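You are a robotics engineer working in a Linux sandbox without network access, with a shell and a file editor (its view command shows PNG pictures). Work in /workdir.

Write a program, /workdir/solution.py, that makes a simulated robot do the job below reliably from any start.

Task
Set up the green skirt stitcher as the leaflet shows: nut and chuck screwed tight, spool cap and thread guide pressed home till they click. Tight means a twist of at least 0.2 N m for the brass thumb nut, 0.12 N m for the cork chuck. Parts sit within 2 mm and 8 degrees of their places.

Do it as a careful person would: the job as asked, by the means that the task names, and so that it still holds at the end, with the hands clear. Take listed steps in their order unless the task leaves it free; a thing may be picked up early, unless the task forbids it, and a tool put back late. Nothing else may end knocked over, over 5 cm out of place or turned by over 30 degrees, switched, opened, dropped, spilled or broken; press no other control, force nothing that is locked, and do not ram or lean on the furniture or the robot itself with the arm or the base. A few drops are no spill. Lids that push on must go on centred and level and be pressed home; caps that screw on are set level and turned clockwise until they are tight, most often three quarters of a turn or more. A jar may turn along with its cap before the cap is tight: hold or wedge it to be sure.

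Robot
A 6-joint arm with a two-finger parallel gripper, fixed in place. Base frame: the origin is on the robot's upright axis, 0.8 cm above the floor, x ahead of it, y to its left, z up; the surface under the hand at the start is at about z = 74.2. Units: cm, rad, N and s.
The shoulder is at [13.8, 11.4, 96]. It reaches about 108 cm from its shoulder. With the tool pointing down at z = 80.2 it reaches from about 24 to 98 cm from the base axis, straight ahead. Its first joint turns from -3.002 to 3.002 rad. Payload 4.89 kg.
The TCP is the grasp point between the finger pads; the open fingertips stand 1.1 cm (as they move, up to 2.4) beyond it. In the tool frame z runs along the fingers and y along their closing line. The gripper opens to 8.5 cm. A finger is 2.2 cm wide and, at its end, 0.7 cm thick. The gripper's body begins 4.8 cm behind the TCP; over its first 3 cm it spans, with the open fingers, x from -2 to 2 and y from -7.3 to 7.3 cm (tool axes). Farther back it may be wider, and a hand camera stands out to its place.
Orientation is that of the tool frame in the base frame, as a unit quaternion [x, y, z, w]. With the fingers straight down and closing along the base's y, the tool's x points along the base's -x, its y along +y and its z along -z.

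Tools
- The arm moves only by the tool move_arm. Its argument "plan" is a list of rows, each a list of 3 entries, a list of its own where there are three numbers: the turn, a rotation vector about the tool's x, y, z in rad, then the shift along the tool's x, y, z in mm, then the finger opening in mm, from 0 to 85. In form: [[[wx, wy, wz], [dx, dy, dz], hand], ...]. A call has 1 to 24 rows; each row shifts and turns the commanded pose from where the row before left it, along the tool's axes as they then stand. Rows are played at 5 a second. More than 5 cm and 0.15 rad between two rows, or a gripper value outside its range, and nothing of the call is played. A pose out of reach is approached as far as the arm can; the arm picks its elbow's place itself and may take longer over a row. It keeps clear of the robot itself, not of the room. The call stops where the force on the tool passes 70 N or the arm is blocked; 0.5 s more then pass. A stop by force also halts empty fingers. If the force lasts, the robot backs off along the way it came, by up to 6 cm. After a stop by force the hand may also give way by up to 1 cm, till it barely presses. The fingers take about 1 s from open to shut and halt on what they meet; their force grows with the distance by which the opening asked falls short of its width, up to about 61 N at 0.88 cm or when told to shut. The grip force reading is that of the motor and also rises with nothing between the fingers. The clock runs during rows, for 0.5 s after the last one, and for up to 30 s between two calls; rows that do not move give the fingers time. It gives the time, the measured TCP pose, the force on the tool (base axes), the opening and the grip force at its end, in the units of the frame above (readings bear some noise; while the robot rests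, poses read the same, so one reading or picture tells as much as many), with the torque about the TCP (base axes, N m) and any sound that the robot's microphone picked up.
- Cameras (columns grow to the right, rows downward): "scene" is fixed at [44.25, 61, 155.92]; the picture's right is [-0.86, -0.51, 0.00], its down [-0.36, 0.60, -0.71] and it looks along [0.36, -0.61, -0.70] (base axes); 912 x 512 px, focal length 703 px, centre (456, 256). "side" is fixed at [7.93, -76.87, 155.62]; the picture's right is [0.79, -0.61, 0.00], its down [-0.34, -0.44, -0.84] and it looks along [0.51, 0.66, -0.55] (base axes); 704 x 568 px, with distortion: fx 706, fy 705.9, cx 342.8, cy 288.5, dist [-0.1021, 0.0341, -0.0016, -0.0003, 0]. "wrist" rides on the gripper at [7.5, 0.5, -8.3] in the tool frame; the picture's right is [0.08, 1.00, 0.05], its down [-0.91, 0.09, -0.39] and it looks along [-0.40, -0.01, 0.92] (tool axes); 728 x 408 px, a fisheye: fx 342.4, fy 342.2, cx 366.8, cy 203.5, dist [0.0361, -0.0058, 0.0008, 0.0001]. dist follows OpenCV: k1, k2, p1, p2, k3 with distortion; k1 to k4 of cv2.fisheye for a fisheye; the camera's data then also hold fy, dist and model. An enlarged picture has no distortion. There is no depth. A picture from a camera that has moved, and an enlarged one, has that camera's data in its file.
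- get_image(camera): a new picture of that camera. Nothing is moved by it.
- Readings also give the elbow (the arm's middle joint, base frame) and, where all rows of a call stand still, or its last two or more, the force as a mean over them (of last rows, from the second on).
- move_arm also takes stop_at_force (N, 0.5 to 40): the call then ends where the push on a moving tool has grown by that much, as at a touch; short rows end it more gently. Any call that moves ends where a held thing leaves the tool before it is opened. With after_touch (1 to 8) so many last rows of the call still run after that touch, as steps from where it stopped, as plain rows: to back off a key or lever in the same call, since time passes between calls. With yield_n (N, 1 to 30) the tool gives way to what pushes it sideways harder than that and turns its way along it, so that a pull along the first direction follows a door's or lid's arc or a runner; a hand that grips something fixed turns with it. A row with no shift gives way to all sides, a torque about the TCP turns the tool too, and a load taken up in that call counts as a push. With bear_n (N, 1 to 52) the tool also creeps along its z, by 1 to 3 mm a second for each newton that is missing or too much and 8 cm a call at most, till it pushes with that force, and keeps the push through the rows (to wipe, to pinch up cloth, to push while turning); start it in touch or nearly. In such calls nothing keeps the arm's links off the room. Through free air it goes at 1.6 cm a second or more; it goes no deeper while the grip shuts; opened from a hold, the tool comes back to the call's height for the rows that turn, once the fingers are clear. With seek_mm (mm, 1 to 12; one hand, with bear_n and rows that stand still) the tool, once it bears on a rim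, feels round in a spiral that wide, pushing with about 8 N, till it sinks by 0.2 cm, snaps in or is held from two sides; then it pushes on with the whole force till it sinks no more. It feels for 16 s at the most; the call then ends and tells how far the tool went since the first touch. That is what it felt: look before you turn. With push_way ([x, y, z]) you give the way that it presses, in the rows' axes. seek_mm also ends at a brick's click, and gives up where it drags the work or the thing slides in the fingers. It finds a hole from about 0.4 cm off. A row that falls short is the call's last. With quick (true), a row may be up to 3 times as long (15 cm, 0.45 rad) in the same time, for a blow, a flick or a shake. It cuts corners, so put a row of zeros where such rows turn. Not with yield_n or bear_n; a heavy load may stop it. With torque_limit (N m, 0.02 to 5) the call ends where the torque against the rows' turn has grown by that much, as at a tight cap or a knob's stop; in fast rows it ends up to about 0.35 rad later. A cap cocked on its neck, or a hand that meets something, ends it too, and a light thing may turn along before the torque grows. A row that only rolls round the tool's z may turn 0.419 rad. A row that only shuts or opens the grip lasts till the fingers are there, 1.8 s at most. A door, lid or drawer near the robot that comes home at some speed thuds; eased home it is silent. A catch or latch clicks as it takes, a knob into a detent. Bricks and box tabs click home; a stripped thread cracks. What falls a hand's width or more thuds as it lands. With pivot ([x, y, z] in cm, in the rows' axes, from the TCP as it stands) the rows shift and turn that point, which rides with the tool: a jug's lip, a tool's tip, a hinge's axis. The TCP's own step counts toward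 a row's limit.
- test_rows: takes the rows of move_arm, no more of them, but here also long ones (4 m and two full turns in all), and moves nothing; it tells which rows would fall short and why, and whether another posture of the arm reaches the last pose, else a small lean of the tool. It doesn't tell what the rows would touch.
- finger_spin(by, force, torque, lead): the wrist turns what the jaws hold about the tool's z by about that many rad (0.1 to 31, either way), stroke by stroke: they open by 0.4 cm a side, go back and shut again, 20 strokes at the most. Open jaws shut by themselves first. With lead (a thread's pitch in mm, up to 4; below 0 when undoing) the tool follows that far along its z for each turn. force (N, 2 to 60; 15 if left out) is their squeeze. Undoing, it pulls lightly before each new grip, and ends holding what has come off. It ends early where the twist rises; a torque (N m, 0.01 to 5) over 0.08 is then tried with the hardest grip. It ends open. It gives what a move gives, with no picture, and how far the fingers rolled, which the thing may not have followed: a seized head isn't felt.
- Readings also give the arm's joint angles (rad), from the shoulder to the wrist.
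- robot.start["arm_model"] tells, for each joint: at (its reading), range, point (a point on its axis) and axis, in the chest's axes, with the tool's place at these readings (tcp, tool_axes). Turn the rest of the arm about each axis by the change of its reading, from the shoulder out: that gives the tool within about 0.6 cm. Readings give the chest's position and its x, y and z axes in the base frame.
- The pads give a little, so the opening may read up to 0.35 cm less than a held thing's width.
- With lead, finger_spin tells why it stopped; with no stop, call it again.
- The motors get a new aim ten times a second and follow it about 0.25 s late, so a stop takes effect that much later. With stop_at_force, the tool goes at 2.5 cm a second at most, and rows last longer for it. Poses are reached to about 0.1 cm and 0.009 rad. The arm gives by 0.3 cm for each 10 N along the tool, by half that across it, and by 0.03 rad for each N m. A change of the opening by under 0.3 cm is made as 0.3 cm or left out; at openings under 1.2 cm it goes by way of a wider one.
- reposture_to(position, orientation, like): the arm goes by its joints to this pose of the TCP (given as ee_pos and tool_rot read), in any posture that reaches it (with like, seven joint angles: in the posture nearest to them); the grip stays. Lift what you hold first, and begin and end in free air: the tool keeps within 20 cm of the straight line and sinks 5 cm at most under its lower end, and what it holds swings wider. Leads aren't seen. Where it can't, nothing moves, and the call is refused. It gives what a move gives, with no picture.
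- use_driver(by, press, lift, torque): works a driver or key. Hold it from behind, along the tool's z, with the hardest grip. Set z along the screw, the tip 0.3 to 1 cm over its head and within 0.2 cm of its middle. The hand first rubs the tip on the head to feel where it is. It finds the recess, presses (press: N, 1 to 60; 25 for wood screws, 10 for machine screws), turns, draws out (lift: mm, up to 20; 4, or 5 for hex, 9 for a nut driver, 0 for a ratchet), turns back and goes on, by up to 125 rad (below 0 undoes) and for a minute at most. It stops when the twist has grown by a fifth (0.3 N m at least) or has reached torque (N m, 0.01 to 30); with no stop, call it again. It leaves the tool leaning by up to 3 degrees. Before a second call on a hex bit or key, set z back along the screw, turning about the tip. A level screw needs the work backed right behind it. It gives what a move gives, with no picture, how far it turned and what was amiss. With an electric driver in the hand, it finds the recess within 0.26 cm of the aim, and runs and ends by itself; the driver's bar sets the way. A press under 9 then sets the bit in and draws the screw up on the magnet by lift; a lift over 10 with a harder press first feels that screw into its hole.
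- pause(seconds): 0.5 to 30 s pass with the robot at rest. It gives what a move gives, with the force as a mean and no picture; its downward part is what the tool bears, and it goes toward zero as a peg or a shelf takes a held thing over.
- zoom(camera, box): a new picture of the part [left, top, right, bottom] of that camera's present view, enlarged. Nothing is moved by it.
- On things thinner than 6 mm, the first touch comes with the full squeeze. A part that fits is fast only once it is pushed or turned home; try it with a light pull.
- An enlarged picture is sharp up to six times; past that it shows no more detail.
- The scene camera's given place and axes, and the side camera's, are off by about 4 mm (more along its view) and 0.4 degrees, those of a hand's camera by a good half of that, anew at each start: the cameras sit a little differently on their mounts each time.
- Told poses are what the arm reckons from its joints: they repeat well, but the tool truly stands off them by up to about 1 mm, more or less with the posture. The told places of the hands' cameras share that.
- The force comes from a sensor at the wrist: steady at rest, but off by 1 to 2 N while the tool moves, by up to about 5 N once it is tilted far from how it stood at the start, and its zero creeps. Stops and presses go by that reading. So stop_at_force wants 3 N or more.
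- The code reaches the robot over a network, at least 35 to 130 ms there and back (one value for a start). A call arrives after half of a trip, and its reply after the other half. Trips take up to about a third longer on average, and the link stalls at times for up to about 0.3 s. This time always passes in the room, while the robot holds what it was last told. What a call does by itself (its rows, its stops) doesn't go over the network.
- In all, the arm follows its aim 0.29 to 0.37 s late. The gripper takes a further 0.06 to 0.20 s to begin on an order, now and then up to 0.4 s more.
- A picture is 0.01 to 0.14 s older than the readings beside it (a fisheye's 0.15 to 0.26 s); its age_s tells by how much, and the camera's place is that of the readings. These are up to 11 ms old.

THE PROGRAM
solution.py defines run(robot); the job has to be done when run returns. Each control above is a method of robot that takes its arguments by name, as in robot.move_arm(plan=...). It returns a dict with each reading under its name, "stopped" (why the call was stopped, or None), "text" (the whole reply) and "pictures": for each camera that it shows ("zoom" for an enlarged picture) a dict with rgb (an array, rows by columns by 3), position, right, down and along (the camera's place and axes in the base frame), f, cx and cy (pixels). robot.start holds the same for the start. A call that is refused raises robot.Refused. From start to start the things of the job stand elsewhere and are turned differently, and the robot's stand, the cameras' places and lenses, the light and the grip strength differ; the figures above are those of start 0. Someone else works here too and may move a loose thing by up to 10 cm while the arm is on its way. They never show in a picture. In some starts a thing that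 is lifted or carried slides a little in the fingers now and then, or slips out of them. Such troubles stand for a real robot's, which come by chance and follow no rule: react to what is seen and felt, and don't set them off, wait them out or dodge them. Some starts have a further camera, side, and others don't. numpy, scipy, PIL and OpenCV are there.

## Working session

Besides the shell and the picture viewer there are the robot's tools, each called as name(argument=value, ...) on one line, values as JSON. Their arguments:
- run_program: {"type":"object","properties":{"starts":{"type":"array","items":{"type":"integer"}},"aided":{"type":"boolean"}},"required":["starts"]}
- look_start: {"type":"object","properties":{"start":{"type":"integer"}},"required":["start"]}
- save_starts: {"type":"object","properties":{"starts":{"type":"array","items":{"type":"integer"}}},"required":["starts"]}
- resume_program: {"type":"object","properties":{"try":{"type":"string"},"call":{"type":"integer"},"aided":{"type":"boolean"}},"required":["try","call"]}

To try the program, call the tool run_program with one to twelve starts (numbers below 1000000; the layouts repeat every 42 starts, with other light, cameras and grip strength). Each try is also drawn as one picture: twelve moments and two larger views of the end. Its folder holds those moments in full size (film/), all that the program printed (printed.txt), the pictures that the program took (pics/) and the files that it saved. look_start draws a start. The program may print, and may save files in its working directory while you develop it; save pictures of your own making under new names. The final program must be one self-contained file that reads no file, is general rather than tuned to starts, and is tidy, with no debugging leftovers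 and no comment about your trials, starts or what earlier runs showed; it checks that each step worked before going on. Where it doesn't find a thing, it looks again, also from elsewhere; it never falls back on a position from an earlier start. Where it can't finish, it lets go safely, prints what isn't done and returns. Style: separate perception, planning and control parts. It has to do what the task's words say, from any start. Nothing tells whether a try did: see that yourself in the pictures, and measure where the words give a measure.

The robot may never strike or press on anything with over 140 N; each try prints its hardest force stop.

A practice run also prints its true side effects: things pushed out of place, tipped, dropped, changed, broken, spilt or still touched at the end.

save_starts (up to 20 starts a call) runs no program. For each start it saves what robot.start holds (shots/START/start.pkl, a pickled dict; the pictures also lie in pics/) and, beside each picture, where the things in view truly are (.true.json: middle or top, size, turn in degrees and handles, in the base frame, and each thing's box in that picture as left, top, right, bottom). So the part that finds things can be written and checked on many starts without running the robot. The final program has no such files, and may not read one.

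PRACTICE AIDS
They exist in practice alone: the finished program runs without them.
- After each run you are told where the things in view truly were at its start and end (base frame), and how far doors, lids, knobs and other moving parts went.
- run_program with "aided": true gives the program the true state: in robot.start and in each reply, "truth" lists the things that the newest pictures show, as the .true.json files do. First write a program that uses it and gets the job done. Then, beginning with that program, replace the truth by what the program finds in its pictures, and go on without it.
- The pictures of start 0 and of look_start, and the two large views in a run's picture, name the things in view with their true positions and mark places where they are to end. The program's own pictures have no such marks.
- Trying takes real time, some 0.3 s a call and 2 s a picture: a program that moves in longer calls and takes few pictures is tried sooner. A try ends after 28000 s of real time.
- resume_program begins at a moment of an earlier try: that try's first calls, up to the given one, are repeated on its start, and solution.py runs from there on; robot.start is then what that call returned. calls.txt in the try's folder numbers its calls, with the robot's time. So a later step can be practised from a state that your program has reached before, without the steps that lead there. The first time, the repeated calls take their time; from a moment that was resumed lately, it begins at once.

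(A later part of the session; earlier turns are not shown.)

```bash
cd /workdir && cat src/d_control.py src/c_planning.py
```

```text
# ======================================================================================
# Control
# ======================================================================================

class Arm:
    """Moves the tool, keeps the latest readings and takes the hand camera's pictures."""
    MOST_ROWS = 24
    STILL = (np.zeros(3), np.zeros(3))
    SQUEEZE = 0.6
    TOUCH = 6.0
    LIGHTEST_PRESS, HARDEST_PRESS = 10.0, 58.0

    def __init__(self, robot):
        self.robot = robot
        self.reading = robot.start
        self.opening = min(self.width, WIDE_OPEN)
        self.settled = True
        self.clicked = False
        self.mount = np.zeros(6)
        self.lens = robot.start["pictures"]["wrist"]
        self.camera = self.pose.inverse() @ View(self.lens).told

    @property
    def pose(self):
        return Pose(np.array(self.reading["ee_pos"], float), Rotation.from_quat(self.reading["tool_rot"]).as_matrix())

    @property
    def joints(self):
        return np.array(self.reading["joint angles"])[Kinematics.MOVING]

    @property
    def width(self):
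        return self.reading["gripper_width"]

    def call(self, control, **arguments):
        try:
            self.reading = getattr(self.robot, control)(**arguments)
        except self.robot.Refused as refusal:
            raise Setback(f"the robot refused a call: {refusal}") from refusal
        self.settled = control == "pause"
        self.clicked |= any(sound in str(self.reading.get("heard")) for sound in ("snap", "click"))
        return self.reading

    def play(self, rows, **options):
        """Plays (turn, shift) rows; tells whether all of them ran."""
        plan = [[list(map(float, spin)), [10 * float(d) for d in shift], 10 * float(self.opening)]
                for spin, shift in rows]
        return not any(self.call("move_arm", plan=plan[i:i + self.MOST_ROWS], **options)["stopped"]
                       for i in range(0, len(plan), self.MOST_ROWS))

    def rows_through(self, poses, step):
        """Rows that go through the poses in straight lines, at most `step` cm each."""
        rows, here = [], self.pose
        for pose in poses:
            change = here.inverse() @ pose
            spin = turn_vector(change.R)
            count = int(max(np.linalg.norm(change.p) / step, np.linalg.norm(spin) / 0.145)) + 1
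            rows += [(spin / count, change.p @ turn(spin * i / count) / count) for i in range(count)]
            here = pose
        return rows

    def follow(self, poses, step=4.0):
        if not self.play(self.rows_through(poses, step)):
            raise Setback(f"a move ended early ({self.reading['stopped']})")

    def slide(self, shift, step=2.0):
        """Shifts the tool without turning it."""
        self.follow([self.pose.shifted(shift)], step)

    def creep(self, shift):
        """Shifts the tool slowly; tells whether it got there without a touch."""
        return self.play(self.rows_through([self.pose.shifted(shift)], 0.22), stop_at_force=self.TOUCH)

    def lower(self, distance):
        """Creeps down until something stays in the way; gives the distance that is left."""
        goal = self.pose.p[2] - distance
        while not self.creep(-UP * distance):
            before, distance = distance, self.pose.p[2] - goal
            if distance < 0.05 or before - distance < 0.08:
                return distance
        return 0.0

    def seek(self):
        """Feels round for the hole or the post under the held part, and sinks in if it finds it."""
        self.play([self.STILL] * 4, bear_n=8, seek_mm=4, push_way=[float(x) for x in -self.pose.R[2]])

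    def set_opening(self, opening):
        self.opening = float(np.clip(opening, 0.0, WIDE_OPEN))
        self.play([self.STILL] * 2)

    def close_on(self, width):
        self.set_opening(width - self.SQUEEZE)
        if not self.holds(width):
            raise Setback("the fingers did not close on the part")

    def holds(self, width):
        return self.opening < width and self.opening + 0.13 < self.width < width + 0.45

    def press(self):
        """Pushes straight down, harder and harder, until a click has been heard; then eases off."""
        unloaded, pushed = np.array(self.reading["wrist_force"]), np.zeros(3)
        while pushed[2] > -5.0:
            force = self.reading["wrist_force"] - unloaded
            if force[2] > (self.LIGHTEST_PRESS if self.clicked else self.HARDEST_PRESS):
                break
            step = np.r_[0.02 * force[:2], -0.22]
            self.slide(step)
            pushed += step
        self.slide(-pushed)

    def spin(self, torque):
        """Runs a nut down its thread by a few turns; tells whether it came to a stop."""
        stopped = self.call("finger_spin", by=25, lead=1.0, torque=torque)["stopped"]
        self.opening = self.width
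        return bool(stopped)

    def twist(self, width, torque):
        """Grips and turns clockwise in small steps; tells whether the wrist felt this torque."""
        unloaded = self.reading["wrist_torque"][2]
        self.close_on(width)
        for _ in range(25):
            self.play([(UP * 0.04, np.zeros(3))])
            if self.reading["wrist_torque"][2] - unloaded > torque:
                return True
        return False

    def look(self, points):
        """An enlarged hand-camera picture that holds these points, taken at rest."""
        if not self.settled:
            self.call("pause", seconds=0.7)
        lens, local = self.lens, nudged(self.pose @ self.camera, self.mount).inward(points)
        matrix = np.array([[lens["f"], 0, lens["cx"]], [0, lens.get("fy", lens["f"]), lens["cy"]], [0, 0, 1]])
        flat = local[:, :2] / np.maximum(local[:, 2:], 1.0)
        middle, half = (flat.max(0) + flat.min(0)) / 2, max(np.ptp(flat, axis=0).max() / 2, 0.18)
        corners = np.c_[middle + half * np.array([[-1, -1], [1, -1], [-1, 1], [1, 1]]), np.ones(4)][None]
        model = cv2.fisheye if lens.get("model") == "fisheye" else cv2
        distortion = np.array(lens.get("dist", np.zeros(4)), float)
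        pixels = model.projectPoints(corners, np.zeros(3), np.zeros(3), matrix, distortion)[0].reshape(4, 2)
        size = np.array(lens["rgb"].shape[1::-1])
        low, high = np.sort(pixels, 0)[1:3]
        low = np.clip(low, 0, size - 40)
        box = np.r_[low, np.clip(high, low + 40, size)]
        return View(self.robot.zoom(camera="wrist", box=[int(b) for b in box])["pictures"]["zoom"], self.mount)

    def look_at(self, point, radius):
        across = (self.pose @ self.camera).R[:, :2].T * radius
        return self.look(np.r_[point + across, point - across])


# ======================================================================================
# Planning
# ======================================================================================

WIDE_OPEN = 8.5


def tool_axes(heading, lean=0.0):
    """Fingers down with the camera behind `heading`, then pointed ahead by `lean`."""
    return turn(UP * heading) @ turn([0.0, -lean, 0.0]) @ np.diag([-1.0, 1.0, -1.0])


def tip_reach(opening):
    """How far the fingertips stand beyond the TCP; they swing on 5.7 cm links."""
    return 2.4 - 5.715 + np.sqrt(5.715 ** 2 - (opening / 2 - 0.6) ** 2)


class Kinematics:
    """The arm in its elbow-up posture, with link lengths taken from the robot's own model."""
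    MOVING = [0, 1, 3, 4, 5, 6]
    STRAIGHTEST_ELBOW = 0.16

    def __init__(self, start):
        model = start["arm_model"]
        points, axes = np.array(model["point"])[self.MOVING], np.array(model["axis"])[self.MOVING]
        self.limits = np.array(model["range"])[self.MOVING] + [0.05, -0.05]
        self.limits[2, 0] = self.STRAIGHTEST_ELBOW
        self.root = points[0] + start["chest position"]
        self.upper = np.linalg.norm(np.cross(points[2] - points[1], axes[1]))
        self.fore = np.linalg.norm(np.cross(points[3] - points[2], axes[1]))
        self.aside = (points[4] - points[0]) @ axes[1]
        self.wrist = (points[4] - points[5]) @ axes[4]
        self.hand = (model["tcp"] - points[4]) @ axes[5]

    def heading(self, point):
        """The first joint's angle with the wrist over this point."""
        out = point - self.root
        return bearing(out) - np.arcsin(min(self.aside / max(span(out), 1e-6), 1.0))

    def joints(self, pose):
        """The joint angles that reach a tool pose, or None."""
        wrist = pose.p - self.hand * pose.axis
        first = self.heading(wrist)
        ahead, aside = level(first), level(first + np.pi / 2)
        link = unit(np.cross(pose.axis, aside))
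        out = wrist - self.wrist * link - self.root
        x, z = out @ ahead, out[2]
        cosine = (x * x + z * z - self.upper ** 2 - self.fore ** 2) / (2 * self.upper * self.fore)
        if abs(cosine) > 1:
            return None
        elbow = np.arccos(cosine)
        shoulder = np.arctan2(x, z) - np.arctan2(self.fore * np.sin(elbow), self.upper + self.fore * cosine)
        pitch = np.arctan2(-link[2], link @ ahead)
        roll = np.arctan2(np.cross(pose.R[:, 0], link) @ pose.axis, -link @ pose.R[:, 0])
        angles = np.array([first, shoulder, elbow, shoulder + elbow - pitch, np.arccos(pose.axis @ aside), roll])
        return angles if np.all((angles >= self.limits[:, 0]) & (angles <= self.limits[:, 1])) else None

    def chain(self, angles):
        """The tool pose at these joint angles, and the arm's corners from the elbow outward."""
        first, shoulder, elbow, bend, swivel, roll = angles
        ahead, aside = level(first), level(first + np.pi / 2)
        pitch = shoulder + elbow - bend
        link = ahead * np.cos(pitch) - UP * np.sin(pitch)
        axis = aside * np.cos(swivel) + np.cross(aside, link) * np.sin(swivel)
        corners = self.root + np.cumsum([
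            self.upper * (ahead * np.sin(shoulder) + UP * np.cos(shoulder)),
            self.fore * (ahead * np.sin(shoulder + elbow) + UP * np.cos(shoulder + elbow)),
            self.aside * aside, self.wrist * link], 0)
        x = -link * np.cos(roll) - np.cross(axis, link) * np.sin(roll)
        return Pose(corners[-1] + self.hand * axis, np.column_stack([x, np.cross(axis, x), axis])), corners

    def sweep(self, start, goal):
        """Joint angles on the way from one set to another, a few cm of the tool's travel apart."""
        count = int(np.max(np.abs(goal - start) * [22, 22, 14, 8, 8, 4])) + 1
        return list(np.linspace(start, goal, count + 1)[1:])

    def path(self, start, goal):
        """Tool poses on the joints' direct way from these angles to a pose."""
        angles = self.joints(goal)
        if angles is None:
            raise Setback("a pose is out of reach")
        return [self.chain(each)[0] for each in self.sweep(start, angles)]

    def raised(self, pose, height):
        """The joint angles with the tool lifted to at least this height, and drawn in if need be."""
        lifted = pose.shifted(UP * max(height - pose.p[2], 0.0))
        inward = -level(bearing(pose.p - self.root))
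        choices = (self.joints(lifted.shifted(inward * distance)) for distance in np.arange(0.0, 30.0, 0.5))
        return next((angles for angles in choices if angles is not None), None)


@dataclass(frozen=True, eq=False)
class Grip:
    """A part between the pads, with its pose in the tool frame."""
    part: Part
    width: float
    SLACK = 1.1

    @property
    def opening(self):
        """The opening that frees the part."""
        return self.width + self.SLACK


@dataclass(frozen=True, eq=False)
class Placing:
    """Where the tool lets go of a part: on its post, or on the table for a new grip."""
    cost: float
    tool: Pose
    rise: float
    on_post: bool

    @property
    def hover(self):
        if self.tool is None:
            raise Setback("there is no place to put it")
        return self.tool.shifted(UP * self.rise)


class Planner:
    """Chooses poses that the arm reaches with room to spare. The robot is taken as a set of balls."""
    HALF_PAD = 1.1
    HOVER = 1.5
    LEANS = (0.0, 0.2, -0.2, 0.4, -0.4, 0.6, -0.6, 0.78, -0.78, 0.95, -0.95)
    OFFSETS = (0.0, 0.35, -0.35, 0.7, -0.7)
    ROUND = np.linspace(0, 2 * np.pi, 24, endpoint=False)
    REGRIP_COST = 3.0

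    def __init__(self, kinematics, camera, world):
        self.kinematics, self.camera, self.stitcher = kinematics, camera, world.stitcher
        self.table, self.points = world.stitcher.table, world.obstacles()
        self.obstacles = cKDTree(self.points[self.points[:, 2] > self.table + 0.3])
        self.hands = {}

    def hand(self, opening):
        """Balls (x, y, z, radius) in the tool frame: those of the fingers, and those of the body."""
        if opening not in self.hands:
            y, tip = opening / 2, tip_reach(max(opening - 1.0, 0.0))
            finger = [(x, y + 0.35, tip - back, 0.38) for x in (-0.78, -0.26, 0.26, 0.78)
                      for back in (0.33, 0.85, 1.35, 1.85)]
            finger += [ball for x in (-0.55, 0.55) for ball in (
                (x, y + 0.65, tip - 2.6, 0.65), (x, y + 0.9, tip - 3.5, 0.9), (x, y + 1.8, tip - 4.8, 1.3),
                (2 * x, y / 2 + 1.6, -4.0, 0.9))]
            finger += [(0, y / 2 + 3.7, -5.0, 1.6), (0, 1.0, -6.8, 2.0)]
            body = [(0, 5.6, -7.0, 1.8), (0, -5.6, -7.0, 1.8), (-4.0, 0, -10.0, 2.5), (5.0, 0, -12.0, 2.0),
                    (*(self.camera.p - 1.6 * self.camera.axis), 2.4), *((0, 0, z, 3.9) for z in range(-23, -10, 3))]
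            self.hands[opening] = np.concatenate([finger, np.multiply(finger, [1, -1, 1, 1])]), np.array(body)
        return self.hands[opening]

    def crowding(self, angles, opening, load=None, margin=0.0):
        """A cost for the lack of room: 0 with enough of it, about 5 where something is touched."""
        pose, corners = self.kinematics.chain(angles)
        fingers, body = self.hand(opening)
        links, _ = join([segment(a, b, 4.0) for a, b in zip(corners, corners[1:])])
        groups = [(pose.outward(fingers[:, :3]), fingers[:, 3], 0.5), (pose.outward(body[:, :3]), body[:, 3], 1.5),
                  (links, 4.2, 2.0), (corners[1:], 5.5, 2.0)]
        if load is not None:
            groups.append((pose.outward(load), 0.0, 0.5))
        cost = 0.0
        for centres, radii, wanted in groups:
            distances = self.obstacles.query(centres, distance_upper_bound=np.max(radii) + wanted + margin)[0]
            over_table = np.where((radii > 0.4) | (margin > 0), centres[:, 2] - self.table, np.inf)
            lack = max(1 - np.min(np.minimum(distances, over_table) - radii) / (wanted + margin), 0.0)
            cost += lack ** 2 + 20 * max(lack - 0.8, 0.0)
        return cost

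    def strain(self, pose, opening, rise, margin=0.0):
        """The cost of coming down to a tool pose from `rise` above it."""
        angles = self.kinematics.joints(pose)
        above = None if angles is None else self.kinematics.joints(pose.shifted(UP * rise))
        if above is None:
            return np.inf
        stretch = max(0.55 - min(angles[2], above[2]), 0.0)
        wrist = 0.01 * angles[5] ** 2 + max(abs(angles[5]) - 2.6, 0.0) + 4 * max(abs(np.cos(angles[4])) - 0.75, 0.0)
        return 6 * stretch ** 2 + wrist + self.crowding(angles, opening, margin=margin)

    def cheapest(self, options, opening, rise, margin=0.0):
        """The best of some (cost, tool pose) options, with its strain added."""
        best = (np.inf, None)
        for cost, pose in sorted(options, key=first):
            if cost >= best[0]:
                break
            best = min(best, (cost + self.strain(pose, opening, rise, margin), pose), key=first)
        return best

    def route(self, start, goal, opening, grip=None):
        """Three legs of tool poses from joint angles to a pose: up, across just clear of everything, down."""
        kinematics = self.kinematics
        here, load = kinematics.chain(start)[0], grip.part.skin[::8] if grip else None
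        best = (np.inf, None)
        for height in (6, 8, 10, 12, 14, 16, 18, 21, 25, 30, 36):
            ends = [kinematics.raised(pose, self.table + height) for pose in (here, goal)]
            if any(angles is None for angles in ends):
                continue
            across = ends[:1] + kinematics.sweep(*ends)
            cost = max(self.crowding(angles, opening, load, 1.5) for angles in across)
            best = min(best, (cost + 0.001 * height, across), key=first)
            if cost < 0.02:
                break
        if best[1] is None:
            raise Setback("there is no way to the next pose")
        poses = [kinematics.chain(angles)[0] for angles in best[1]]
        rises, sinks = poses[0].p[2] > here.p[2] + 0.1, poses[-1].p[2] > goal.p[2] + 0.01
        return poses[:1] if rises else [], poses[1:], [goal] if sinks else []

    def vantage(self, target, distance, side):
        """Three tool poses for a scan of the target; `side` turns the line of sight about the vertical."""
        ahead = self.kinematics.heading(target) + side
        options = []
        for aside in np.linspace(-np.pi, np.pi, 12, endpoint=False):
            for slant in np.arange(0.25, 1.2, 0.1):
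                axes = tool_axes(ahead + aside, slant - 0.3)
                eye = target - distance * tool_axes(ahead + aside, slant)[:, 2]
                options.append((slant + 0.4 * abs(aside), Pose(eye - axes @ self.camera.p, axes)))
        best = (np.inf, None)
        for cost, pose in sorted(options, key=first):
            if cost >= best[0]:
                break
            poses = [pose.shifted(pose.R @ offset) for offset in circle(0.08 * distance, 0.0, 3)[0]]
            best = min(best, (cost + max(self.strain(each, WIDE_OPEN, 0.0, 1.5) for each in poses), poses), key=first)
        if best[1] is None:
            raise Setback("a place can't be looked at")
        return best[1]

    def grasps(self, part, radius, height):
        """The (cost, tool pose, grip) of each way to take a part with the closing line level."""
        axis = part.pose.axis
        upright = span(axis) < 0.1
        start = (self.kinematics.heading(part.pose.p) if upright else bearing(axis)) + np.pi / 2
        floor = max(part.lowest + min(0.5 * part.shape.height - 0.35, 0.12), self.table + 0.02)
        for closing in map(level, start + self.ROUND):
            along = closing @ axis
            if abs(along) < 0.52:
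                cost, width, middle = 12 * along ** 2, 2 * radius, part.foot + axis * height
                squared = part.pointed(unit(axis - along * closing))
            elif abs(along) > 0.96:
                cost, width, middle = 0.5 + 25 * (1 - abs(along)), part.shape.height, part.pose.p
                squared = part.pointed(np.sign(along) * closing)
            else:
                continue
            for lean, offset in product(self.LEANS, self.OFFSETS):
                heading = bearing(closing) - np.pi / 2
                axes = tool_axes(heading, lean)
                corner = self.HALF_PAD * (np.cos(lean) + abs(np.sin(lean)))
                pad = middle + level(heading) * offset + UP * max(floor + corner - middle[2], 0.0)
                overhang = max(np.abs((middle - pad) @ axes).max() + 0.25 - self.HALF_PAD, 0.0)
                tool = Pose(pad + axes[:, 2] * (self.HALF_PAD - tip_reach(width)), axes)
                yield cost + lean ** 2 + offset ** 2 + 3 * overhang, tool, Grip(squared.moved(tool.inverse()), width)

    def grasp(self, part, step, tried):
        """The tool pose and grip that take a part best, given where it goes next and what was tried in vain."""
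        ways = [part] + [part.pointed(-part.pose.axis)] * bool(part.kind.reversible and part.tilt > 1.0)
        picks = [(cost + rank, tool, grip)
                 for way in ways for rank, place in enumerate(np.array(part.kind.grips) * self.stitcher.scale)
                 for cost, tool, grip in self.grasps(way, *place)]
        best, onward = (np.inf, None, None), {}
        for cost, tool, grip in sorted(picks, key=first):
            if cost >= best[0]:
                break
            cost += sum(span(tool.p - old.p) < 0.3 and np.trace(tool.R.T @ old.R) > 2.8 for old in tried)
            cost += self.strain(tool, grip.opening, self.clearing(part, tool))
            if cost < best[0]:
                hold = tuple(np.round(grip.part.pose.axis, 1))
                if hold not in onward:
                    onward[hold] = self.placing(grip, step).cost
                best = min(best, (cost + onward[hold], tool, grip), key=first)
        if best[1] is None:
            raise Setback("it is out of reach")
        return best[1:]

    @staticmethod
    def clearing(part, tool):
        """How far the tool has to rise from a grasp for the fingers to be over the part."""
        top = 2 * part.pose.p[2] - part.lowest
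        return top + 3.6 - tool.p[2]

    def placing(self, grip, step):
        """Where a held part goes: on its post or, if it can't with this grip, down on the table."""
        direct = self.mounting(grip, step)
        return direct if direct.cost < self.REGRIP_COST else min(direct, self.setting_down(grip), key=lambda p: p.cost)

    def spun(self, grip, middle, axis):
        """The (cost, tool pose) options, all round the vertical, that give a held part this middle and tilt."""
        for spin in self.ROUND:
            axes = turn(UP * spin) @ swing(axis, UP)
            lean = angle_between(axes[:, 2], -UP)
            if lean < 1.05:
                yield 1.5 * lean ** 2, Pose(middle - axes @ grip.part.pose.p, axes)

    def mounting(self, grip, step):
        home = self.stitcher.seated(step)
        top = self.stitcher.post_top(step.post)[2]
        depth = top - home.lowest
        options = [(cost + 0.4 * gap, tool) for gap in (0.2, 0.8, 1.4, 1.9) if gap < depth - 0.5
                   for cost, tool in self.spun(grip, home.pose.p + UP * gap, grip.part.pose.axis)]
        cost, tool = self.cheapest(options, grip.opening, depth + self.HOVER)
        rise = top + self.HOVER - grip.part.moved(tool).lowest if tool else 0.0
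        return Placing(cost, tool, rise, True)

    def setting_down(self, grip):
        """A free spot for a held part: standing if the grip allows, else on its side."""
        held, tip = grip.part, tip_reach(grip.width)
        ups = [(self.REGRIP_COST, held.pose.axis)]
        if span(held.pose.axis) > 0.3:
            ups.append((2 * self.REGRIP_COST, unit(held.pose.axis * held.pose.axis[2] - UP)))
        solid = np.concatenate([held.skin, [(x, 0.0, tip) for x in (-self.HALF_PAD, self.HALF_PAD)]])
        options = [(extra + spot_cost + cost, tool) for spot_cost, spot in self.free_spots for extra, up in ups
                   for cost, tool in self.spun(grip, spot - UP * np.min((solid - held.pose.p) @ up), up)]
        return Placing(*self.cheapest(options, grip.opening, 3.0), 3.0, False)

    @cached_property
    def free_spots(self):
        """The (cost, point) of a few bare places on the table that are easy to reach."""
        spots = np.array([self.stitcher.point([along, across, -PLATE_THICKNESS])
                          for along in range(-32, 33, 2) for across in range(-22, 15, 2)])
        room = cKDTree(self.points[:, :2]).query(spots[:, :2])[0]
        costs = 0.4 * np.maximum(10 - room, 0) + ((span(spots - self.kinematics.root) - 64) / 30) ** 2
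        order = [i for i in np.argsort(costs) if room[i] > 7]
        return [(costs[order[i]], spots[order[i]]) for i in sorted(thinned(spots[order], 8.0))[:4]]

    def over(self, tips, opening):
        """The upright tool pose with the most room that has its fingertips at this point."""
        options = [(0.0, Pose(tips + UP * tip_reach(opening), tool_axes(heading))) for heading in self.ROUND]
        _, tool = self.cheapest(options, opening, 3.0)
        if tool is None:
            raise Setback("a post is out of reach")
        return tool
```

```bash
cd /workdir && cat dev/trace.py; cat mk.sh; ls runs | tail -12; ls runs/017_start6
```

```text
import builtins as _b, time as _t, pickle as _pk, traceback as _tb
_LOG=open('log.txt','w'); _T0=_t.time(); _S=dict(pics=0,truth=[],depth=0)
np.set_printoptions(suppress=True,linewidth=200,precision=2)
def _log(*a): _b.print('%4.0f'%(_t.time()-_T0),' '*_S['depth'],*a,file=_LOG,flush=True)
def print(*a): _log('PRINT',*a); _b.print(*[str(x)[:110] for x in a])
def _d(x):
    if isinstance(x,Part):
        s='<%s %s ax%s m%.2f'%(x.kind.name.split()[-1],x.pose.p,x.pose.axis,x.match)
        T=[t for t in _S['truth'] if t['name']==x.kind.name]
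        if T and x.pose.p[2]>30:
            t=min(T,key=lambda t:np.linalg.norm(x.pose.p-t['centre'])); s+=' ERR%s tilt %.0f/%.0f'%(x.pose.p-t['centre'],np.degrees(x.tilt),t['tilt'])
        return s+'>'
    if isinstance(x,Pose): return 'Pose(%s z%s x%s)'%(x.p,x.axis,x.R[:,0])
    if isinstance(x,Grip): return 'Grip(%s w%.2f)'%(_d(x.part),x.width)
    if isinstance(x,Placing): return 'Placing(c%.2f %s rise%.1f %s)'%(x.cost,_d(x.tool),x.rise,x.on_post)
    if isinstance(x,Step): return x.kind.name
    if isinstance(x,Kind): return x.name
    if isinstance(x,(tuple,list)): return '('+', '.join(_d(y) for y in x[:5])+')'
    if isinstance(x,(float,np.floating)): return '%.2f'%x
    if isinstance(x,(np.ndarray,int,bool,np.bool_,str,type(None))): return str(x)
    return type(x).__name__
def _wrap(owner,name,enter=True,args=True):
    f=owner[name] if isinstance(owner,dict) else getattr(owner,name)
    def g(*a,**k):
        A=' '.join(_d(x) for x in a[0 if isinstance(owner,dict) else 1:]) if args else ''
        if enter: _log('>',name,A)
        _S['depth']+=1
        try: r=f(*a,**k)
        finally: _S['depth']-=1
        if not enter: _log('=',name,A,'->',_d(r))
        elif r is not None: _log('<',name,_d(r))
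        return r
    if isinstance(owner,dict): owner[name]=g
    else: setattr(owner,name,g)
for _n in 'take thread press_home screw_tight survey locate free_hand withdraw'.split():
    if hasattr(Job,_n): _wrap(Job,_n)
for _n in 'lower seek press spin twist close_on'.split(): _wrap(Arm,_n)
_sih=seen_in_hand; _H=[]
def seen_in_hand(held,tool,view):
    _H.append(dict(pic=_S['pics']-1,kind=held.kind.name,p=held.pose.p,R=held.pose.R,truth=[t for t in _S['truth'] if t['name']==held.kind.name])); _pk.dump(_H,open('hand.pkl','wb'))
    return _sih(held,tool,view)
for _n in 'seen_again seen_in_hand found_on_post'.split(): _wrap(globals(),_n,False,False)
_wrap(World,'note_part',False); _wrap(Planner,'grasp',False,False); _wrap(Stitcher,'refined',False,False)
_call,_look,_run,_take=Arm.call,Arm.look,run,Job.take
def _c(self,control,**k):
    r=_call(self,control,**k)
    if control!='pause': _log('.',control[:4],len(k.get('plan',[])),{a:b for a,b in k.items() if a not in('plan','push_way')} or '','t',r['time'],r['ee_pos'],'F',r['wrist_force'],'Tz',r['wrist_torque'][2],'w',r['gripper_width'],r['gripper_force'],'j6',r['joint angles'][-1],r.get('heard',''),r.get('fingers rolled',''),(r['stopped'] or '')[:(60 if 'as much as' in (r['stopped'] or '') else 200)])
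    return r
def _l(self,points):
    if not hasattr(self,'_z'):
        z=self._z=self.robot.zoom
        def zoom(**k):
            r=z(**k); _S['truth']=r.get('truth',[]); return r
        self.robot.zoom=zoom
    v=_look(self,points); _log('. pic',_S['pics']); _S['pics']+=1; return v
def _tk(self,step):
    W=self.world
    _pk.dump(dict(values=self.stitcher.values,white=self.white,clutter=W.clutter,loose=[(p.kind.name,p.pose.p,p.pose.R,p.match) for p in W.loose],start={k:v for k,v in self.arm.robot.start.items() if k!='pictures'},camera=(self.arm.camera.p,self.arm.camera.R)),open('world%02d.pkl'%STEPS.index(step),'wb'))
    return _take(self,step)
Arm.call,Arm.look,Job.take=_c,_l,_tk
def run(robot):
    try: _run(robot)
    except Exception: _log(_tb.format_exc()); raise
#!/bin/bash
cd /workdir; cat src/[a-e]_*.py "$@" > solution.py
016_start13
016_start14
016_start5
016_start8
017_start1
017_start10
017_start2
017_start3
017_start4
017_start6
017_start7
017_start9
calls.txt
film
film.png
hand.pkl
log.txt
pics
printed.txt
solution.py
world00.pkl
world01.pkl
world02.pkl
world03.pkl
world04.pkl
world05.pkl
world06.pkl
world07.pkl
world08.pkl
world09.pkl
world10.pkl
```

```bash
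cd /workdir && for s in 6 7; do echo "=== $s"; awk '/> screw_tight/{f=1} f' runs/017_start$s/log.txt | grep -v "pic" | awk 'NR<75' | cut -c1-230 | sed -E 's/\[[0-9. ,-]+\] F/F/' ; done | head -120; cat runs/017_start10/log.txt | cut -c1-250
```

```text
=== 6
 772   > screw_tight cork chuck
 773    . move 2  t 648.4 F [0.6, -0.5, -0.3] Tz 0.0 w 4.48 0.0 j6 0.267   
 773    > lower 2.95
 775     . move 14 {'stop_at_force': 6.0} t 652.0 F [0.1, -0.4, 0.0] Tz 0.02 w 4.48 0.1 j6 0.267   
 775    < lower 0.00
 775    > spin 0.18
 838     . fing 0 {'by': 25, 'lead': 1.0, 'torque': 0.18} t 720.6 F [-0.6, -0.2, -0.5] Tz -0.01 w 4.89 0.0 j6 2.71  18.151 
 838    < spin False
 841    . move 20  t 725.3 F [-0.3, -0.2, 0.0] Tz -0.01 w 4.89 0.1 j6 0.265   
 841    > spin 0.18
 852     . fing 0 {'by': 25, 'lead': 1.0, 'torque': 0.18} t 740.9 F [0.3, -0.4, 0.0] Tz -0.01 w 5.0 0.1 j6 0.108  0.663 the twist at the wrist rose to the torque asked for
 852    < spin True
 853    . move 2  t 742.0 F [-0.9, -0.2, 0.3] Tz -0.01 w 5.0 0.1 j6 0.269   
 853    > twist 3.35 0.29
 853     > close_on 3.35
 855      . move 2  t 744.3 F [-0.2, -0.1, -0.1] Tz -0.01 w 3.24 18.7 j6 0.269   
 856     . move 1  t 745.2 F [-0.1, -0.3, 0.2] Tz 0.12 w 3.24 18.4 j6 0.3   
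 857     . move 1  t 746.2 F [-0.5, -0.1, 0.6] Tz 0.4 w 3.24 18.6 j6 0.333   
 857    < twist True
 858    . move 2  t 747.6 F [-0.7, 0.3, 1.0] Tz -0.01 w 4.35 0.0 j6 0.344   
 858    . move 2  t 748.7 F [0.9, 0.0, -0.5] Tz -0.01 w 4.4 0.0 j6 0.342   
 860    = found_on_post  -> <chuck [63.06 29.54 80.34] ax[-0. -0.  1.] m0.59 ERR[-0.04 -0.06  0.04] tilt 0/0>
 860   < screw_tight True
 860  > take brass thumb nut
 860   > locate brass thumb nut
 861    . move 9  t 752.8 F [-0.1, 0.1, -0.2] Tz 0.01 w 8.53 0.1 j6 0.0   
 864    . move 1  t 755.5 F [-0.1, 0.6, 0.2] Tz 0.01 w 8.53 0.2 j6 0.023   
 866    . move 1  t 758.0 F [-0.6, 0.0, -0.1] Tz 0.01 w 8.53 0.1 j6 -0.024   
 869   < locate (<nut [76.91  6.6  74.82] ax[ 0. -0.  1.] m0.68 ERR[ 0.01 -0.    0.12] tilt 0/0>, (View, View, View))
 869   = grasp  -> (Pose([76.91  6.6  76.73] z[ 0.  0. -1.] x[-1.   0.1  0. ]), Grip(<nut [0.   0.   1.92] ax[-0. -0. -1.] m1.00> w2.47))
 871   . move 4  t 762.6 F [-0.4, 0.1, -0.2] Tz 0.02 w 3.51 0.0 j6 -0.005   
 871   . move 1  t 763.5 F [0.1, 0.4, 0.2] Tz 0.01 w 3.51 0.2 j6 -0.005   
 873   = seen_again  -> <nut [76.95  6.6  74.67] ax[-0.02 -0.    1.  ] m0.65 ERR[ 0.05 -0.   -0.03] tilt 1/0>
 874   . move 3 {'stop_at_force': 6.0} t 766.5 F [-0.7, 0.3, -1.0] Tz 0.0 w 3.51 0.0 j6 -0.005   
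 874   > lower 1.94
 875    . move 9 {'stop_at_force': 6.0} t 769.0 F [-0.4, -0.4, 0.1] Tz 0.01 w 3.51 0.1 j6 -0.005   
 875   < lower 0.00
 875   > close_on 2.47
 877    . move 2  t 771.2 F [-0.5, -0.4, 0.1] Tz 0.01 w 2.48 22.1 j6 -0.005   
 877   > thread Placing(c0.08 Pose([60.84 41.63 82.94] z[-0.  0. -1.] x[-0.91 -0.42  0.  ]) rise2.4 True) brass thumb nut
 878    . move 3  t 772.7 F [-0.5, 0.0, -0.2] Tz -0.02 w 2.48 22.4 j6 0.003   
 881    . move 13  t 776.1 F [-0.5, -0.1, -0.4] Tz -0.01 w 2.48 22.3 j6 0.026   
 882    . move 1  t 777.1 F [-0.4, 0.0, -1.1] Tz 0.01 w 2.48 22.7 j6 0.016   
 885    = seen_in_hand  -> <nut [60.84 41.57 83.4 ] ax[-0.01 -0.    1.  ] m0.69 ERR[ 0.04 -0.03 -0.1 ] tilt 0/0>
 887    . move 6 {'stop_at_force': 6.0} t 780.9 F [-0.3, -0.3, -0.7] Tz 0.02 w 2.48 22.3 j6 0.016   
 887    > lower 1.22
 889     . move 6 {'stop_at_force': 6.0} t 782.9 F [-0.6, -0.4, 0.1] Tz 0.02 w 2.48 22.5 j6 0.017   stopped in row 6: the force on the tool changed by as much a
 890     . move 2 {'stop_at_force': 6.0} t 784.3 F [0.0, -0.3, 0.1] Tz 0.02 w 2.48 22.9 j6 0.017   stopped in row 2: the force on the tool changed by as much a
 890    < lower 0.32
 890   < thread True
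 891   . move 2  t 785.6 F [-0.2, -0.4, -0.4] Tz 0.01 w 3.59 0.0 j6 0.017   
 892   . move 2  t 786.8 F [-0.1, 0.1, -1.0] Tz 0.0 w 3.59 0.0 j6 0.017   
 892   > locate brass thumb nut
 893    = found_on_post  -> <nut [60.8  41.62 81.42] ax[-0. -0.  1.] m0.64 ERR[-0.    0.02  0.02] tilt 0/0>
 893   < locate (<nut [60.8  41.62 81.42] ax[-0. -0.  1.] m0.64 ERR[-0.    0.02  0.02] tilt 0/0>, (View))
 893   > screw_tight brass thumb nut
 894    . move 4  t 789.9 F [0.0, 0.2, -0.5] Tz 0.01 w 3.59 0.0 j6 -0.328   
 894    > lower 3.01
 896     . move 14 {'stop_at_force': 6.0} t 793.4 F [-0.8, 0.0, -0.1] Tz 0.02 w 3.59 0.1 j6 -0.326   
 896    < lower 0.00
 896    > spin 0.26
 955     . fing 0 {'by': 25, 'lead': 1.0, 'torque': 0.26} t 860.9 F [-0.5, 0.5, -0.5] Tz 0.02 w 3.65 0.1 j6 2.635  18.675 
 955    < spin False
 958    . move 24  t 866.4 F [0.0, -0.2, -0.5] Tz 0.01 w 3.65 0.1 j6 -0.328   
 958    > spin 0.26
1017     . fing 0 {'by': 25, 'lead': 1.0, 'torque': 0.26} t 935.1 F [-0.1, -0.3, -0.5] Tz 0.03 w 3.75 0.1 j6 2.639  18.675 
1017    < spin False
1020    . move 24  t 940.7 F [-0.5, -0.3, -0.2] Tz 0.01 w 3.75 0.0 j6 -0.332   
1020    > spin 0.26
1045     . fing 0 {'by': 25, 'lead': 1.0, 'torque': 0.26} t 957.5 F [-0.7, -0.1, -0.5] Tz 0.0 w 3.75 0.1 j6 1.171  2.112 the twist at the wrist rose to the torque asked for
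1045    < spin True
1047    . move 14  t 961.1 F [0.0, -0.4, -1.0] Tz 0.01 w 3.75 0.1 j6 -0.335   
1047    > twist 2.47 0.37
1047     > close_on 2.47
=== 7
 770   > screw_tight cork chuck
 770    . move 1  t 645.8 F [-0.1, -0.6, -0.6] Tz -0.03 w 4.57 0.0 j6 0.07   
 771    . move 1  t 646.7 F [0.4, -0.8, -0.1] Tz -0.01 w 4.57 0.0 j6 0.197   
 771    . move 1  t 647.6 F [-0.3, -0.8, -0.1] Tz 0.0 w 4.57 0.1 j6 0.206   
 771    > lower 2.97
 773     . move 14 {'stop_at_force': 6.0} t 651.1 F [-0.3, -0.6, 0.2] Tz -0.02 w 4.57 0.1 j6 0.206   
 773    < lower 0.00
 773    > spin 0.18
 835     . fing 0 {'by': 25, 'lead': 1.0, 'torque': 0.18} t 718.2 F [-0.1, -0.5, -0.3] Tz -0.02 w 5.11 0.1 j6 2.655  18.151 
 835    < spin False
 838    . move 20  t 722.9 F [0.1, -0.7, -0.8] Tz -0.03 w 5.11 0.0 j6 0.199   
 838    > spin 0.18
 849     . fing 0 {'by': 25, 'lead': 1.0, 'torque': 0.18} t 737.9 F [0.2, -0.2, -0.3] Tz -0.03 w 5.15 0.0 j6 0.031  0.698 the twist at the wrist rose to the torque asked for
 849    < spin True
 850    . move 2  t 739.0 F [-0.7, -0.6, -0.4] Tz -0.03 w 5.15 0.0 j6 0.206   
 850    > twist 3.51 0.29
 850     > close_on 3.51
 852      . move 2  t 741.2 F [2.0, -2.7, -0.5] Tz -0.04 w 3.38 28.0 j6 0.208   
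 853     . move 1  t 742.1 F [2.0, -2.6, -0.4] Tz 0.2 w 3.38 27.2 j6 0.237   
 854     . move 1  t 743.0 F [0.9, -2.8, -0.4] Tz 0.56 w 3.38 27.9 j6 0.267   
 854    < twist True
 855    . move 2  t 744.5 F [0.2, -0.1, -0.8] Tz -0.04 w 4.54 0.0 j6 0.286   
 856    . move 2  t 745.6 F [0.1, -0.4, -0.3] Tz -0.03 w 4.54 0.2 j6 0.286   
 858    = found_on_post  -> <chuck [78.02 28.61 82.05] ax[0. 0. 1.] m0.62 ERR[ 0.02  0.01 -0.05] tilt 0/0>
 858   < screw_tight True
 858  > take brass thumb nut
 858   > locate brass thumb nut
 859    . move 6  t 749.1 F [-0.5, -0.1, -0.6] Tz -0.04 w 8.53 0.1 j6 0.005   
 861    . move 1  t 751.6 F [-0.1, 0.0, -0.7] Tz -0.02 w 8.53 0.0 j6 0.028   
 863    . move 1  t 754.1 F [0.5, -0.2, -0.3] Tz -0.03 w 8.53 0.1 j6 -0.014   
 867   < locate (<nut [90.49 26.46 76.06] ax[0. 0. 1.] m0.66 ERR[-0.01 -0.04 -0.14] tilt 0/0>, (View, View, View))
 867   = grasp  -> (Pose([90.49 26.46 78.  ] z[ 0.  0. -1.] x[-0.99 -0.15  0.  ]), Grip(<nut [0.   0.   1.94] ax[-0. -0. -1.] m1.00> w2.59))
 869   . move 3  t 759.4 F [0.0, -0.5, 0.1] Tz -0.02 w 3.71 0.1 j6 0.0   
 869   . move 1  t 760.3 F [0.1, -0.5, 0.0] Tz -0.02 w 3.71 0.1 j6 0.009   
 871   = seen_again  -> <nut [90.47 26.46 76.14] ax[-0.   -0.01  1.  ] m0.65 ERR[-0.03 -0.04 -0.06] tilt 0/0>
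 872   . move 3 {'stop_at_force': 6.0} t 763.2 F [-0.7, -0.3, 0.1] Tz -0.02 w 3.71 0.1 j6 0.01   
 872   > lower 1.74
 873    . move 8 {'stop_at_force': 6.0} t 765.5 F [0.1, -0.6, 0.3] Tz -0.01 w 3.71 0.1 j6 0.01   
 873   < lower 0.00
 873   > close_on 2.59
 875    . move 2  t 767.5 F [-0.4, -0.8, 0.3] Tz -0.01 w 2.63 28.8 j6 0.01   
 875   > thread Placing(c0.08 Pose([75.42 41.19 84.67] z[-0.   -0.01 -1.  ] x[-0.96 -0.27  0.  ]) rise2.5 True) brass thumb nut
 876    . move 3  t 768.9 F [0.1, -0.8, -1.4] Tz -0.03 w 2.63 28.7 j6 0.007   
 878    . move 8  t 771.2 F [-0.2, -0.2, -1.4] Tz -0.03 w 2.63 28.6 j6 0.098   
   3  . move 19  t 4.8 [74.18, 34.01, 97.83] F [0.4, 0.0, -0.4] Tz -0.01 w 8.51 0.1 j6 0.007   
   4  . pic 0
   6  . move 14  t 10.1 [74.18, 33.25, 97.77] F [-0.4, -0.2, 0.7] Tz 0.0 w 8.51 0.1 j6 -1.599   
   8  . pic 1
  11  . move 24  t 17.3 [74.12, 33.36, 97.79] F [0.7, -0.6, 0.4] Tz 0.0 w 8.51 0.0 j6 1.353   
  12  . move 2  t 18.5 [74.13, 33.36, 97.8] F [0.1, -0.1, 0.2] Tz -0.01 w 8.51 0.1 j6 1.602   
  13  . pic 2
  14  = refined  -> (Stitcher, [0.66 0.04 0.57])
  15  . move 12  t 23.5 [73.14, 32.08, 106.28] F [0.7, 0.0, -0.6] Tz -0.01 w 1.96 0.5 j6 0.141   
  16  . move 5  t 25.3 [73.1, 32.02, 97.71] F [0.5, 0.0, 0.3] Tz -0.01 w 1.96 0.0 j6 0.143   
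  16  > lower 3.60
  18   . move 17 {'stop_at_force': 6.0} t 29.5 [73.09, 32.04, 94.23] F [0.5, 0.0, 0.3] Tz 0.0 w 1.96 0.4 j6 0.143   
  18  < lower 0.00
  20  . move 6  t 31.5 [73.14, 32.02, 105.19] F [0.3, -0.6, -0.4] Tz -0.03 w 1.96 0.6 j6 0.143   
  20  PRINT Stopped: the stitcher's plate is not where it seemed to be.
  20  > withdraw 
  20   > free_hand 
  20    . move 2  t 32.9 [73.14, 32.02, 105.19] F [0.6, -0.6, -0.4] Tz -0.02 w 3.07 0.0 j6 0.143   
  21    . move 2  t 34.1 [73.13, 32.04, 108.15] F [0.8, 0.0, -0.1] Tz -0.01 w 3.07 0.1 j6 0.143   
  21  PRINT Not done: bronze ring, brass pillar, spool seat, hand wheel, tension disc, thread spool, tension disc, thread guide, tension buffer, cork chuck, brass thumb nut, spool cap.
```

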